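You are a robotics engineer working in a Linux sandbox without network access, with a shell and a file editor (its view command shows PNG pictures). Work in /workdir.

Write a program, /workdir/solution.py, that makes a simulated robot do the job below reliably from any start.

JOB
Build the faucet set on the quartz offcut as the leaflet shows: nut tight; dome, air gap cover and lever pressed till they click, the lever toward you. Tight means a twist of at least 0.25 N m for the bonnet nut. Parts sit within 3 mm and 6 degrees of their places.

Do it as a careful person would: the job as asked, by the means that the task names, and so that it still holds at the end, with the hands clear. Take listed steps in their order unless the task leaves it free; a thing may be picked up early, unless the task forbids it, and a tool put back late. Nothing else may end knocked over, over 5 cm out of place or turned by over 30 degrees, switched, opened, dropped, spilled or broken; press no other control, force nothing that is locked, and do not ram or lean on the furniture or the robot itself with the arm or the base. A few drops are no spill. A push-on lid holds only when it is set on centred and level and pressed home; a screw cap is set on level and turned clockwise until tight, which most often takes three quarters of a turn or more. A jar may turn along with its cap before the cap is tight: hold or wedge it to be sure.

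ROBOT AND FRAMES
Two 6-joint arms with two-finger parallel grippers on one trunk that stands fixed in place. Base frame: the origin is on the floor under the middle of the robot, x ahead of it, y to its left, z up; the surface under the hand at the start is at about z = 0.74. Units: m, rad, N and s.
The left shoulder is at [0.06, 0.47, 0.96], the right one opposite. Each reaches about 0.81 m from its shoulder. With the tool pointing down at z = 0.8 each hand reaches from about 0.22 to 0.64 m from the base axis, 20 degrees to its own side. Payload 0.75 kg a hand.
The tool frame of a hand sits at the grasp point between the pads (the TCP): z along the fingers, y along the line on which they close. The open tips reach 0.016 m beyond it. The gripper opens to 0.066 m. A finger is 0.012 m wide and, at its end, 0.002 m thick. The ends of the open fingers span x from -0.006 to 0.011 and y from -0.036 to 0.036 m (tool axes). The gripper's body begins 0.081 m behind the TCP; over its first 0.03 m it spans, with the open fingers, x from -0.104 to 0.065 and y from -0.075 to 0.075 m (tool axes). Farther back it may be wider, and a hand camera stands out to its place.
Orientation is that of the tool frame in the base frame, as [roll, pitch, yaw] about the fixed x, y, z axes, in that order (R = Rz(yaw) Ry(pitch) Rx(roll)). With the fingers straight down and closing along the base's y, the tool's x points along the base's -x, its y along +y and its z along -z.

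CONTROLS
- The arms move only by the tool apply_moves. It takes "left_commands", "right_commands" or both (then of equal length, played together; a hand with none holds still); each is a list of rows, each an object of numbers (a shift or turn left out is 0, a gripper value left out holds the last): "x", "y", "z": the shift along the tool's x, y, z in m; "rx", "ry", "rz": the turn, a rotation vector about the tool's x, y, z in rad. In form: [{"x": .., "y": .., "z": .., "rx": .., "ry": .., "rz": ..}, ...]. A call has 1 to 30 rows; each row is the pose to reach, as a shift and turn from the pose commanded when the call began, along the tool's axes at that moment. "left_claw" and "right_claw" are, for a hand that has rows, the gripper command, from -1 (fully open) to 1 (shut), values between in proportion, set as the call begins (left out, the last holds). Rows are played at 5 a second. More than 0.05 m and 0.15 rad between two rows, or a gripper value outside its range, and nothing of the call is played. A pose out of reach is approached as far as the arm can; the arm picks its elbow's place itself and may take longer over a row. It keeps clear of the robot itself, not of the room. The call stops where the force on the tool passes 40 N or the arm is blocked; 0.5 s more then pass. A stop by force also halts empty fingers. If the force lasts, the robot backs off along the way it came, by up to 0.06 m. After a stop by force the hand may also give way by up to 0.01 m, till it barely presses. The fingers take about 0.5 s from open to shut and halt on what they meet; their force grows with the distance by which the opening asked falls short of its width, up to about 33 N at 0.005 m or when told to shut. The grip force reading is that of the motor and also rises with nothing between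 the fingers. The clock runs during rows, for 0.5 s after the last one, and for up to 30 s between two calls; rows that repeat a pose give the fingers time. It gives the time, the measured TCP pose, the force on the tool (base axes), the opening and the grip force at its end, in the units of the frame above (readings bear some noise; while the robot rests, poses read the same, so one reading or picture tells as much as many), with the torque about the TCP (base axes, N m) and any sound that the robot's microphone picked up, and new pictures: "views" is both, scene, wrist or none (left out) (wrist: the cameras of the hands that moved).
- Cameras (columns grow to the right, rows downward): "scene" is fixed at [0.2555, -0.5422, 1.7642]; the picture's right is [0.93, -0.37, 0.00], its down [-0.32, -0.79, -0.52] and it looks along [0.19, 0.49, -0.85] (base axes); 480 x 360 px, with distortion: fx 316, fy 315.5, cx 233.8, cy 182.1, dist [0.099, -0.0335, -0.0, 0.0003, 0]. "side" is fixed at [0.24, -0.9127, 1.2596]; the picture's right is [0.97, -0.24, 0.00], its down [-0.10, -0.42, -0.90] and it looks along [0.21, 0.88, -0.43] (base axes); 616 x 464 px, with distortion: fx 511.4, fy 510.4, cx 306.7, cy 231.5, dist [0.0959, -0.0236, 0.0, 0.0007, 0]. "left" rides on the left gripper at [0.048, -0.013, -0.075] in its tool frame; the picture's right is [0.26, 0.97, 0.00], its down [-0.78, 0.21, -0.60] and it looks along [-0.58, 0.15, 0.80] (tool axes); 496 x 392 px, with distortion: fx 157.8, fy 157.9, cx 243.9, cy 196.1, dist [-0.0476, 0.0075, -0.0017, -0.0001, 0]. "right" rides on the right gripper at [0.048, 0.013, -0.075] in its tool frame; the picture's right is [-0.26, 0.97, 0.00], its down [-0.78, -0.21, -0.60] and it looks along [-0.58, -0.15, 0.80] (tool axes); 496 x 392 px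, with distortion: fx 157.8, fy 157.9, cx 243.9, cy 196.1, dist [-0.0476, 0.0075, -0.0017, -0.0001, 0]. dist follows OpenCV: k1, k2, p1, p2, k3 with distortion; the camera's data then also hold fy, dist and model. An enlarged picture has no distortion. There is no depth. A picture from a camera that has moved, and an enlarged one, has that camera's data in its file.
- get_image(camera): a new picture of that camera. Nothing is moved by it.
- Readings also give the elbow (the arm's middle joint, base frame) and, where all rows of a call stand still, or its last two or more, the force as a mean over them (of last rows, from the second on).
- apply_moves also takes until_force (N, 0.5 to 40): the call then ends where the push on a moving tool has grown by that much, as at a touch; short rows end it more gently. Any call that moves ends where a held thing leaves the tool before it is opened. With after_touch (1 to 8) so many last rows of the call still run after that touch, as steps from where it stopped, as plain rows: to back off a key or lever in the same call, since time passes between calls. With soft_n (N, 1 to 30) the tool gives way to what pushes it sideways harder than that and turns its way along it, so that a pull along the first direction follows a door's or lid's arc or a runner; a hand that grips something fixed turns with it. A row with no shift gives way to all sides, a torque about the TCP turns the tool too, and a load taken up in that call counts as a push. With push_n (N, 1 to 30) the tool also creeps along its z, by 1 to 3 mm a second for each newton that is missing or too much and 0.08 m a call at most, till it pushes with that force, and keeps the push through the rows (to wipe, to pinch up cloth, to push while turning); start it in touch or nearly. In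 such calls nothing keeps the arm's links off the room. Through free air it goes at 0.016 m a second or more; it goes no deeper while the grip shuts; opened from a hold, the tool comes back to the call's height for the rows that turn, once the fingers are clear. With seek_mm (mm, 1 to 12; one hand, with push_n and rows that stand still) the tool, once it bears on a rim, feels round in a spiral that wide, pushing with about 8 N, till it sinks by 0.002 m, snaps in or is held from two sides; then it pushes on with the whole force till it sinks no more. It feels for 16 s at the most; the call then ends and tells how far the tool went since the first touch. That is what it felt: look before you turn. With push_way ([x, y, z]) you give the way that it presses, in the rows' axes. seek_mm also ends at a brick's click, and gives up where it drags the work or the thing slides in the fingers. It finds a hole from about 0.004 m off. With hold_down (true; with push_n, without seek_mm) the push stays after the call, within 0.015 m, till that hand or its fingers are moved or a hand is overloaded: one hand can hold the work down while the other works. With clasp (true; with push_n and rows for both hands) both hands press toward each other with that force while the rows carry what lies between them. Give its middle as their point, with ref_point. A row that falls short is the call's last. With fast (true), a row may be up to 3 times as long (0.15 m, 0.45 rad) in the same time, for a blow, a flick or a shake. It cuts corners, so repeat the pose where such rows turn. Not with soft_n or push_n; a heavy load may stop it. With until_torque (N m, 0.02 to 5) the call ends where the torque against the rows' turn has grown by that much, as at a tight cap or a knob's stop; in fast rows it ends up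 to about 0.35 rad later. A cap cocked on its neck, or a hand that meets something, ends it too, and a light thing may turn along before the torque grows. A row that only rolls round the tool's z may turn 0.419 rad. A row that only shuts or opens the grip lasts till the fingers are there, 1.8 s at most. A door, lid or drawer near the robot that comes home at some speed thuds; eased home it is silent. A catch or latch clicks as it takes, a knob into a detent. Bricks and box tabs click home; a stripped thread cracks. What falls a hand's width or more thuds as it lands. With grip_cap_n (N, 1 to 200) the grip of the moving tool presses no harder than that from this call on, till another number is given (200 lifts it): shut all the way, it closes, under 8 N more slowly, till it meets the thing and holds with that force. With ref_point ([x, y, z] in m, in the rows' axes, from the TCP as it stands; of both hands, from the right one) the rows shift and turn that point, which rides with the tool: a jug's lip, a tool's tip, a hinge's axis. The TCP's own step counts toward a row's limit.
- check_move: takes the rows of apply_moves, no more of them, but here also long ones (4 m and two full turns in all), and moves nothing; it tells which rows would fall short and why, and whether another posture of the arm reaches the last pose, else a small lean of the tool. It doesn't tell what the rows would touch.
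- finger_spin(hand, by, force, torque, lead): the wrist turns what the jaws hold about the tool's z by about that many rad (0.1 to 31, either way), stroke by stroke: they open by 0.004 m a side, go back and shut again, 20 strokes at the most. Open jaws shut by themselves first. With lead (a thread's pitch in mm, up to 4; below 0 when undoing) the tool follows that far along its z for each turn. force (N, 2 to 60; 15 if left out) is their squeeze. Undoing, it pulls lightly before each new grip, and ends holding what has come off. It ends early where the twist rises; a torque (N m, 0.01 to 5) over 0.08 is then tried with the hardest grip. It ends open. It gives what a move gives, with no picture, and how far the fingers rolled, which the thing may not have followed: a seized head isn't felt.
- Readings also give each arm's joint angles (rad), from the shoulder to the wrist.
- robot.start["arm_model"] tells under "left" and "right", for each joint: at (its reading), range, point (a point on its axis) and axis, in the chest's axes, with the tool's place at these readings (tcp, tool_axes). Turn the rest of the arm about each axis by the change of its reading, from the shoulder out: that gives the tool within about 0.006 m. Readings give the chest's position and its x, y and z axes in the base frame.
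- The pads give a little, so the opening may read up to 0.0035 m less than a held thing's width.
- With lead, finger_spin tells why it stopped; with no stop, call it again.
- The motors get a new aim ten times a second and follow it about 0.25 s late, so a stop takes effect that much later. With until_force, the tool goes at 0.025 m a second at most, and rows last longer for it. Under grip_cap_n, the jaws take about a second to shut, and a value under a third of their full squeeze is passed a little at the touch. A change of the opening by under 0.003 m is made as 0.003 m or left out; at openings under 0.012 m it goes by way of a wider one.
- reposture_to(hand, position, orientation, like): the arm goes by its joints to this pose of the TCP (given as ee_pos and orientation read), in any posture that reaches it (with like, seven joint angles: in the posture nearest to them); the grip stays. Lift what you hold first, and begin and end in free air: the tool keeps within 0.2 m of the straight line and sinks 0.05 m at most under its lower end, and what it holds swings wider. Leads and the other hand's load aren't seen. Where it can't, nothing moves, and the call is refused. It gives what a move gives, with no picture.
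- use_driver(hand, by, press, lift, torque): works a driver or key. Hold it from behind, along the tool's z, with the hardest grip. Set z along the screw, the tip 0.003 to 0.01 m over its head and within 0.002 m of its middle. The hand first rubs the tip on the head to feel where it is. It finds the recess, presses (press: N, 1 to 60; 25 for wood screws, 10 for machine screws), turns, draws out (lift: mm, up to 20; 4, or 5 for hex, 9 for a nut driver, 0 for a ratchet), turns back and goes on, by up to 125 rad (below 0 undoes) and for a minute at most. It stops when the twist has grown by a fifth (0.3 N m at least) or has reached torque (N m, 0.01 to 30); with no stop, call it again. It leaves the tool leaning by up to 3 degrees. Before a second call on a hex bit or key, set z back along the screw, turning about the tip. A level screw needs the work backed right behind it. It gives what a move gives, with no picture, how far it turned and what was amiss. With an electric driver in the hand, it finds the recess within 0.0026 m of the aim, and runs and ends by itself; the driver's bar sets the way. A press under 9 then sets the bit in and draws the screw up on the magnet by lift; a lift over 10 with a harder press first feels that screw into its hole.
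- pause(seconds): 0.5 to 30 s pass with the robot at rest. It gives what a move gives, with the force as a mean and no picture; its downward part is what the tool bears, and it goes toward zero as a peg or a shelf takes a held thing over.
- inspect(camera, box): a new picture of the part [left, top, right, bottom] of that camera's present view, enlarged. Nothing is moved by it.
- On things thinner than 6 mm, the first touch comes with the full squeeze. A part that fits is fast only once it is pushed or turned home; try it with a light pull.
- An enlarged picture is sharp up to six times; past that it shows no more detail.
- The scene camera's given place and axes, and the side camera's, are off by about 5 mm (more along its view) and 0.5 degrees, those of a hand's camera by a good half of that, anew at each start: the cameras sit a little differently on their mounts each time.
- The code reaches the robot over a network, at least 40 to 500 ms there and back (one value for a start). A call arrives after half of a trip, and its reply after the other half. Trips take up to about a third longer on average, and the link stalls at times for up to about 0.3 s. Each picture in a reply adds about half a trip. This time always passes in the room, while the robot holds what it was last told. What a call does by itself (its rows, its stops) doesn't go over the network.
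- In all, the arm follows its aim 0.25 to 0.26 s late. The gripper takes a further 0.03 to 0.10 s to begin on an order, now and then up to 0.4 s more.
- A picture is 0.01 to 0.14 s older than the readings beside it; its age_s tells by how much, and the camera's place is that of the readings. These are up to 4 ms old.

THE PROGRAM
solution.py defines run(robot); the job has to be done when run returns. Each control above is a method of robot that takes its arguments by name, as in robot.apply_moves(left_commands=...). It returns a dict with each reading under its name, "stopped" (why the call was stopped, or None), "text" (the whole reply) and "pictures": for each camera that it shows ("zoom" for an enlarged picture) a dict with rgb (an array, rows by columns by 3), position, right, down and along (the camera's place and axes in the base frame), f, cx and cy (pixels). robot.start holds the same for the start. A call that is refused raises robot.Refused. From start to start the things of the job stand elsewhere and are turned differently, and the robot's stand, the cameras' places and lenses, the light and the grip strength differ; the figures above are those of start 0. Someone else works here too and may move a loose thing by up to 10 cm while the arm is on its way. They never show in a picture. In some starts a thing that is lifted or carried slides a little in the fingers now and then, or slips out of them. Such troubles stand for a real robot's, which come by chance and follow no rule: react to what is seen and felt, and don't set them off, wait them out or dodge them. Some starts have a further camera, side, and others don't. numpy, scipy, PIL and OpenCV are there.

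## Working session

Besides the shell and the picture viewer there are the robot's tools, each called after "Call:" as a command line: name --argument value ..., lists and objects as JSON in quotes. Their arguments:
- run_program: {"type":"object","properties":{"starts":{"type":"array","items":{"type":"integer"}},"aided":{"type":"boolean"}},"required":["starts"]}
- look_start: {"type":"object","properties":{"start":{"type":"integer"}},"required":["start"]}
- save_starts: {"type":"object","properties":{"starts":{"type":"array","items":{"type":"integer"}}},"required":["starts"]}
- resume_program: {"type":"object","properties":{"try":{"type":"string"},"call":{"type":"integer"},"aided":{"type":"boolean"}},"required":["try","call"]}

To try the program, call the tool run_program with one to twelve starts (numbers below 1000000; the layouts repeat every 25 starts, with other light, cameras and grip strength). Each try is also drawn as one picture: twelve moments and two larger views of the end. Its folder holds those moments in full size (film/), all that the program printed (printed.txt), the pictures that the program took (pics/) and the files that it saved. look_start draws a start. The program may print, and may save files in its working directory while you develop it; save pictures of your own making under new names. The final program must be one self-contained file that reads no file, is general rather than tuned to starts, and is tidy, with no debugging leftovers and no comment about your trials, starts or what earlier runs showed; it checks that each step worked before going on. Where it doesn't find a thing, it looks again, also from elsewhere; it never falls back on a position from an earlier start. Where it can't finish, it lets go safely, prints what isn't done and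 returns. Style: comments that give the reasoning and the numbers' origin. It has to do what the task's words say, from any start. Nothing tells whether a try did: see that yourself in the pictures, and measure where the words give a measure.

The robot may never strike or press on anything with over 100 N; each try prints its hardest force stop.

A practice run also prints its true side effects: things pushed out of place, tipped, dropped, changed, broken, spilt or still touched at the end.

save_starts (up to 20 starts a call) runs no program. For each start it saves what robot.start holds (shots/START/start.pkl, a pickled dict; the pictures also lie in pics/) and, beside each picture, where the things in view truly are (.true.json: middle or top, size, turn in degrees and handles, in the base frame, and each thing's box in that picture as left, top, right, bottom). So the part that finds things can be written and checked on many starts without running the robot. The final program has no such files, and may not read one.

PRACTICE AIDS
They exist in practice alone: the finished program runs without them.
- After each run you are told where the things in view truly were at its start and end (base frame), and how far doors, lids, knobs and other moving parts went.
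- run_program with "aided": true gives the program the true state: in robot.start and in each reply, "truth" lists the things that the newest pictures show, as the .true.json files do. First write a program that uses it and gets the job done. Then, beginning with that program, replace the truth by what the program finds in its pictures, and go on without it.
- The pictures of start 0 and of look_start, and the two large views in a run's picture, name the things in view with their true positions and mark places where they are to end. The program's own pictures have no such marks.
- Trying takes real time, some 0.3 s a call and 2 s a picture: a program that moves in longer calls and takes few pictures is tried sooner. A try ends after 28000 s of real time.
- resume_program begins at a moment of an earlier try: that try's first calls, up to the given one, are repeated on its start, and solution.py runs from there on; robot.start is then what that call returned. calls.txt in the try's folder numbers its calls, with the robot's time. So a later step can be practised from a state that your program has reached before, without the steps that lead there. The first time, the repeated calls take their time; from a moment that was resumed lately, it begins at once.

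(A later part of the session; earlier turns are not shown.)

View /workdir/runs/034_start306/film.png

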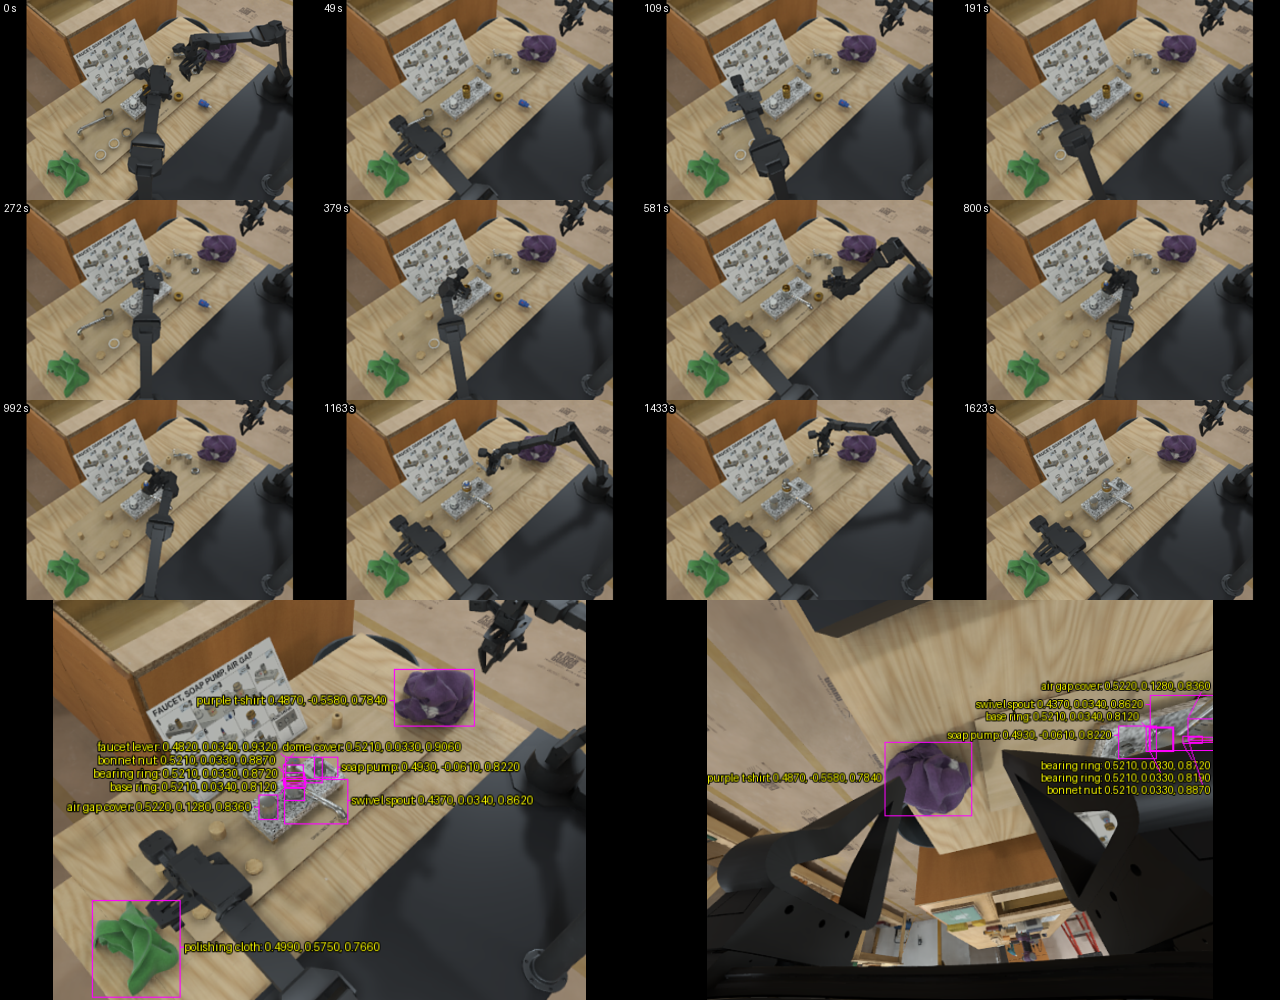

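```bash
cd /workdir && cmp solution.py old/solution_033.py && echo identical && wc -l solution.py && python3 -c "import ast;ast.parse(open('solution.py').read());print('parses')" && grep -nE "open\(|pickle|imwrite|\.save\(|truth|np\.load" solution.py; for d in runs/033_* runs/034_*; do echo "== $d"; tail -n 3 $d/printed.txt; done
```

```text
identical
2331 solution.py
parses
== runs/033_start301
The faucet set is built.
== runs/033_start303
The faucet set is built.
== runs/033_start307
The faucet set is built.
== runs/033_start309
The faucet set is built.
== runs/033_start312
The faucet set is built.
== runs/033_start321
The faucet set is built.
== runs/034_start304
The faucet set is built.
== runs/034_start306
The faucet set is built.
== runs/034_start310
The faucet set is built.
== runs/034_start316
The faucet set is built.
== runs/034_start319
The faucet set is built.
== runs/034_start324
The faucet set is built.
```

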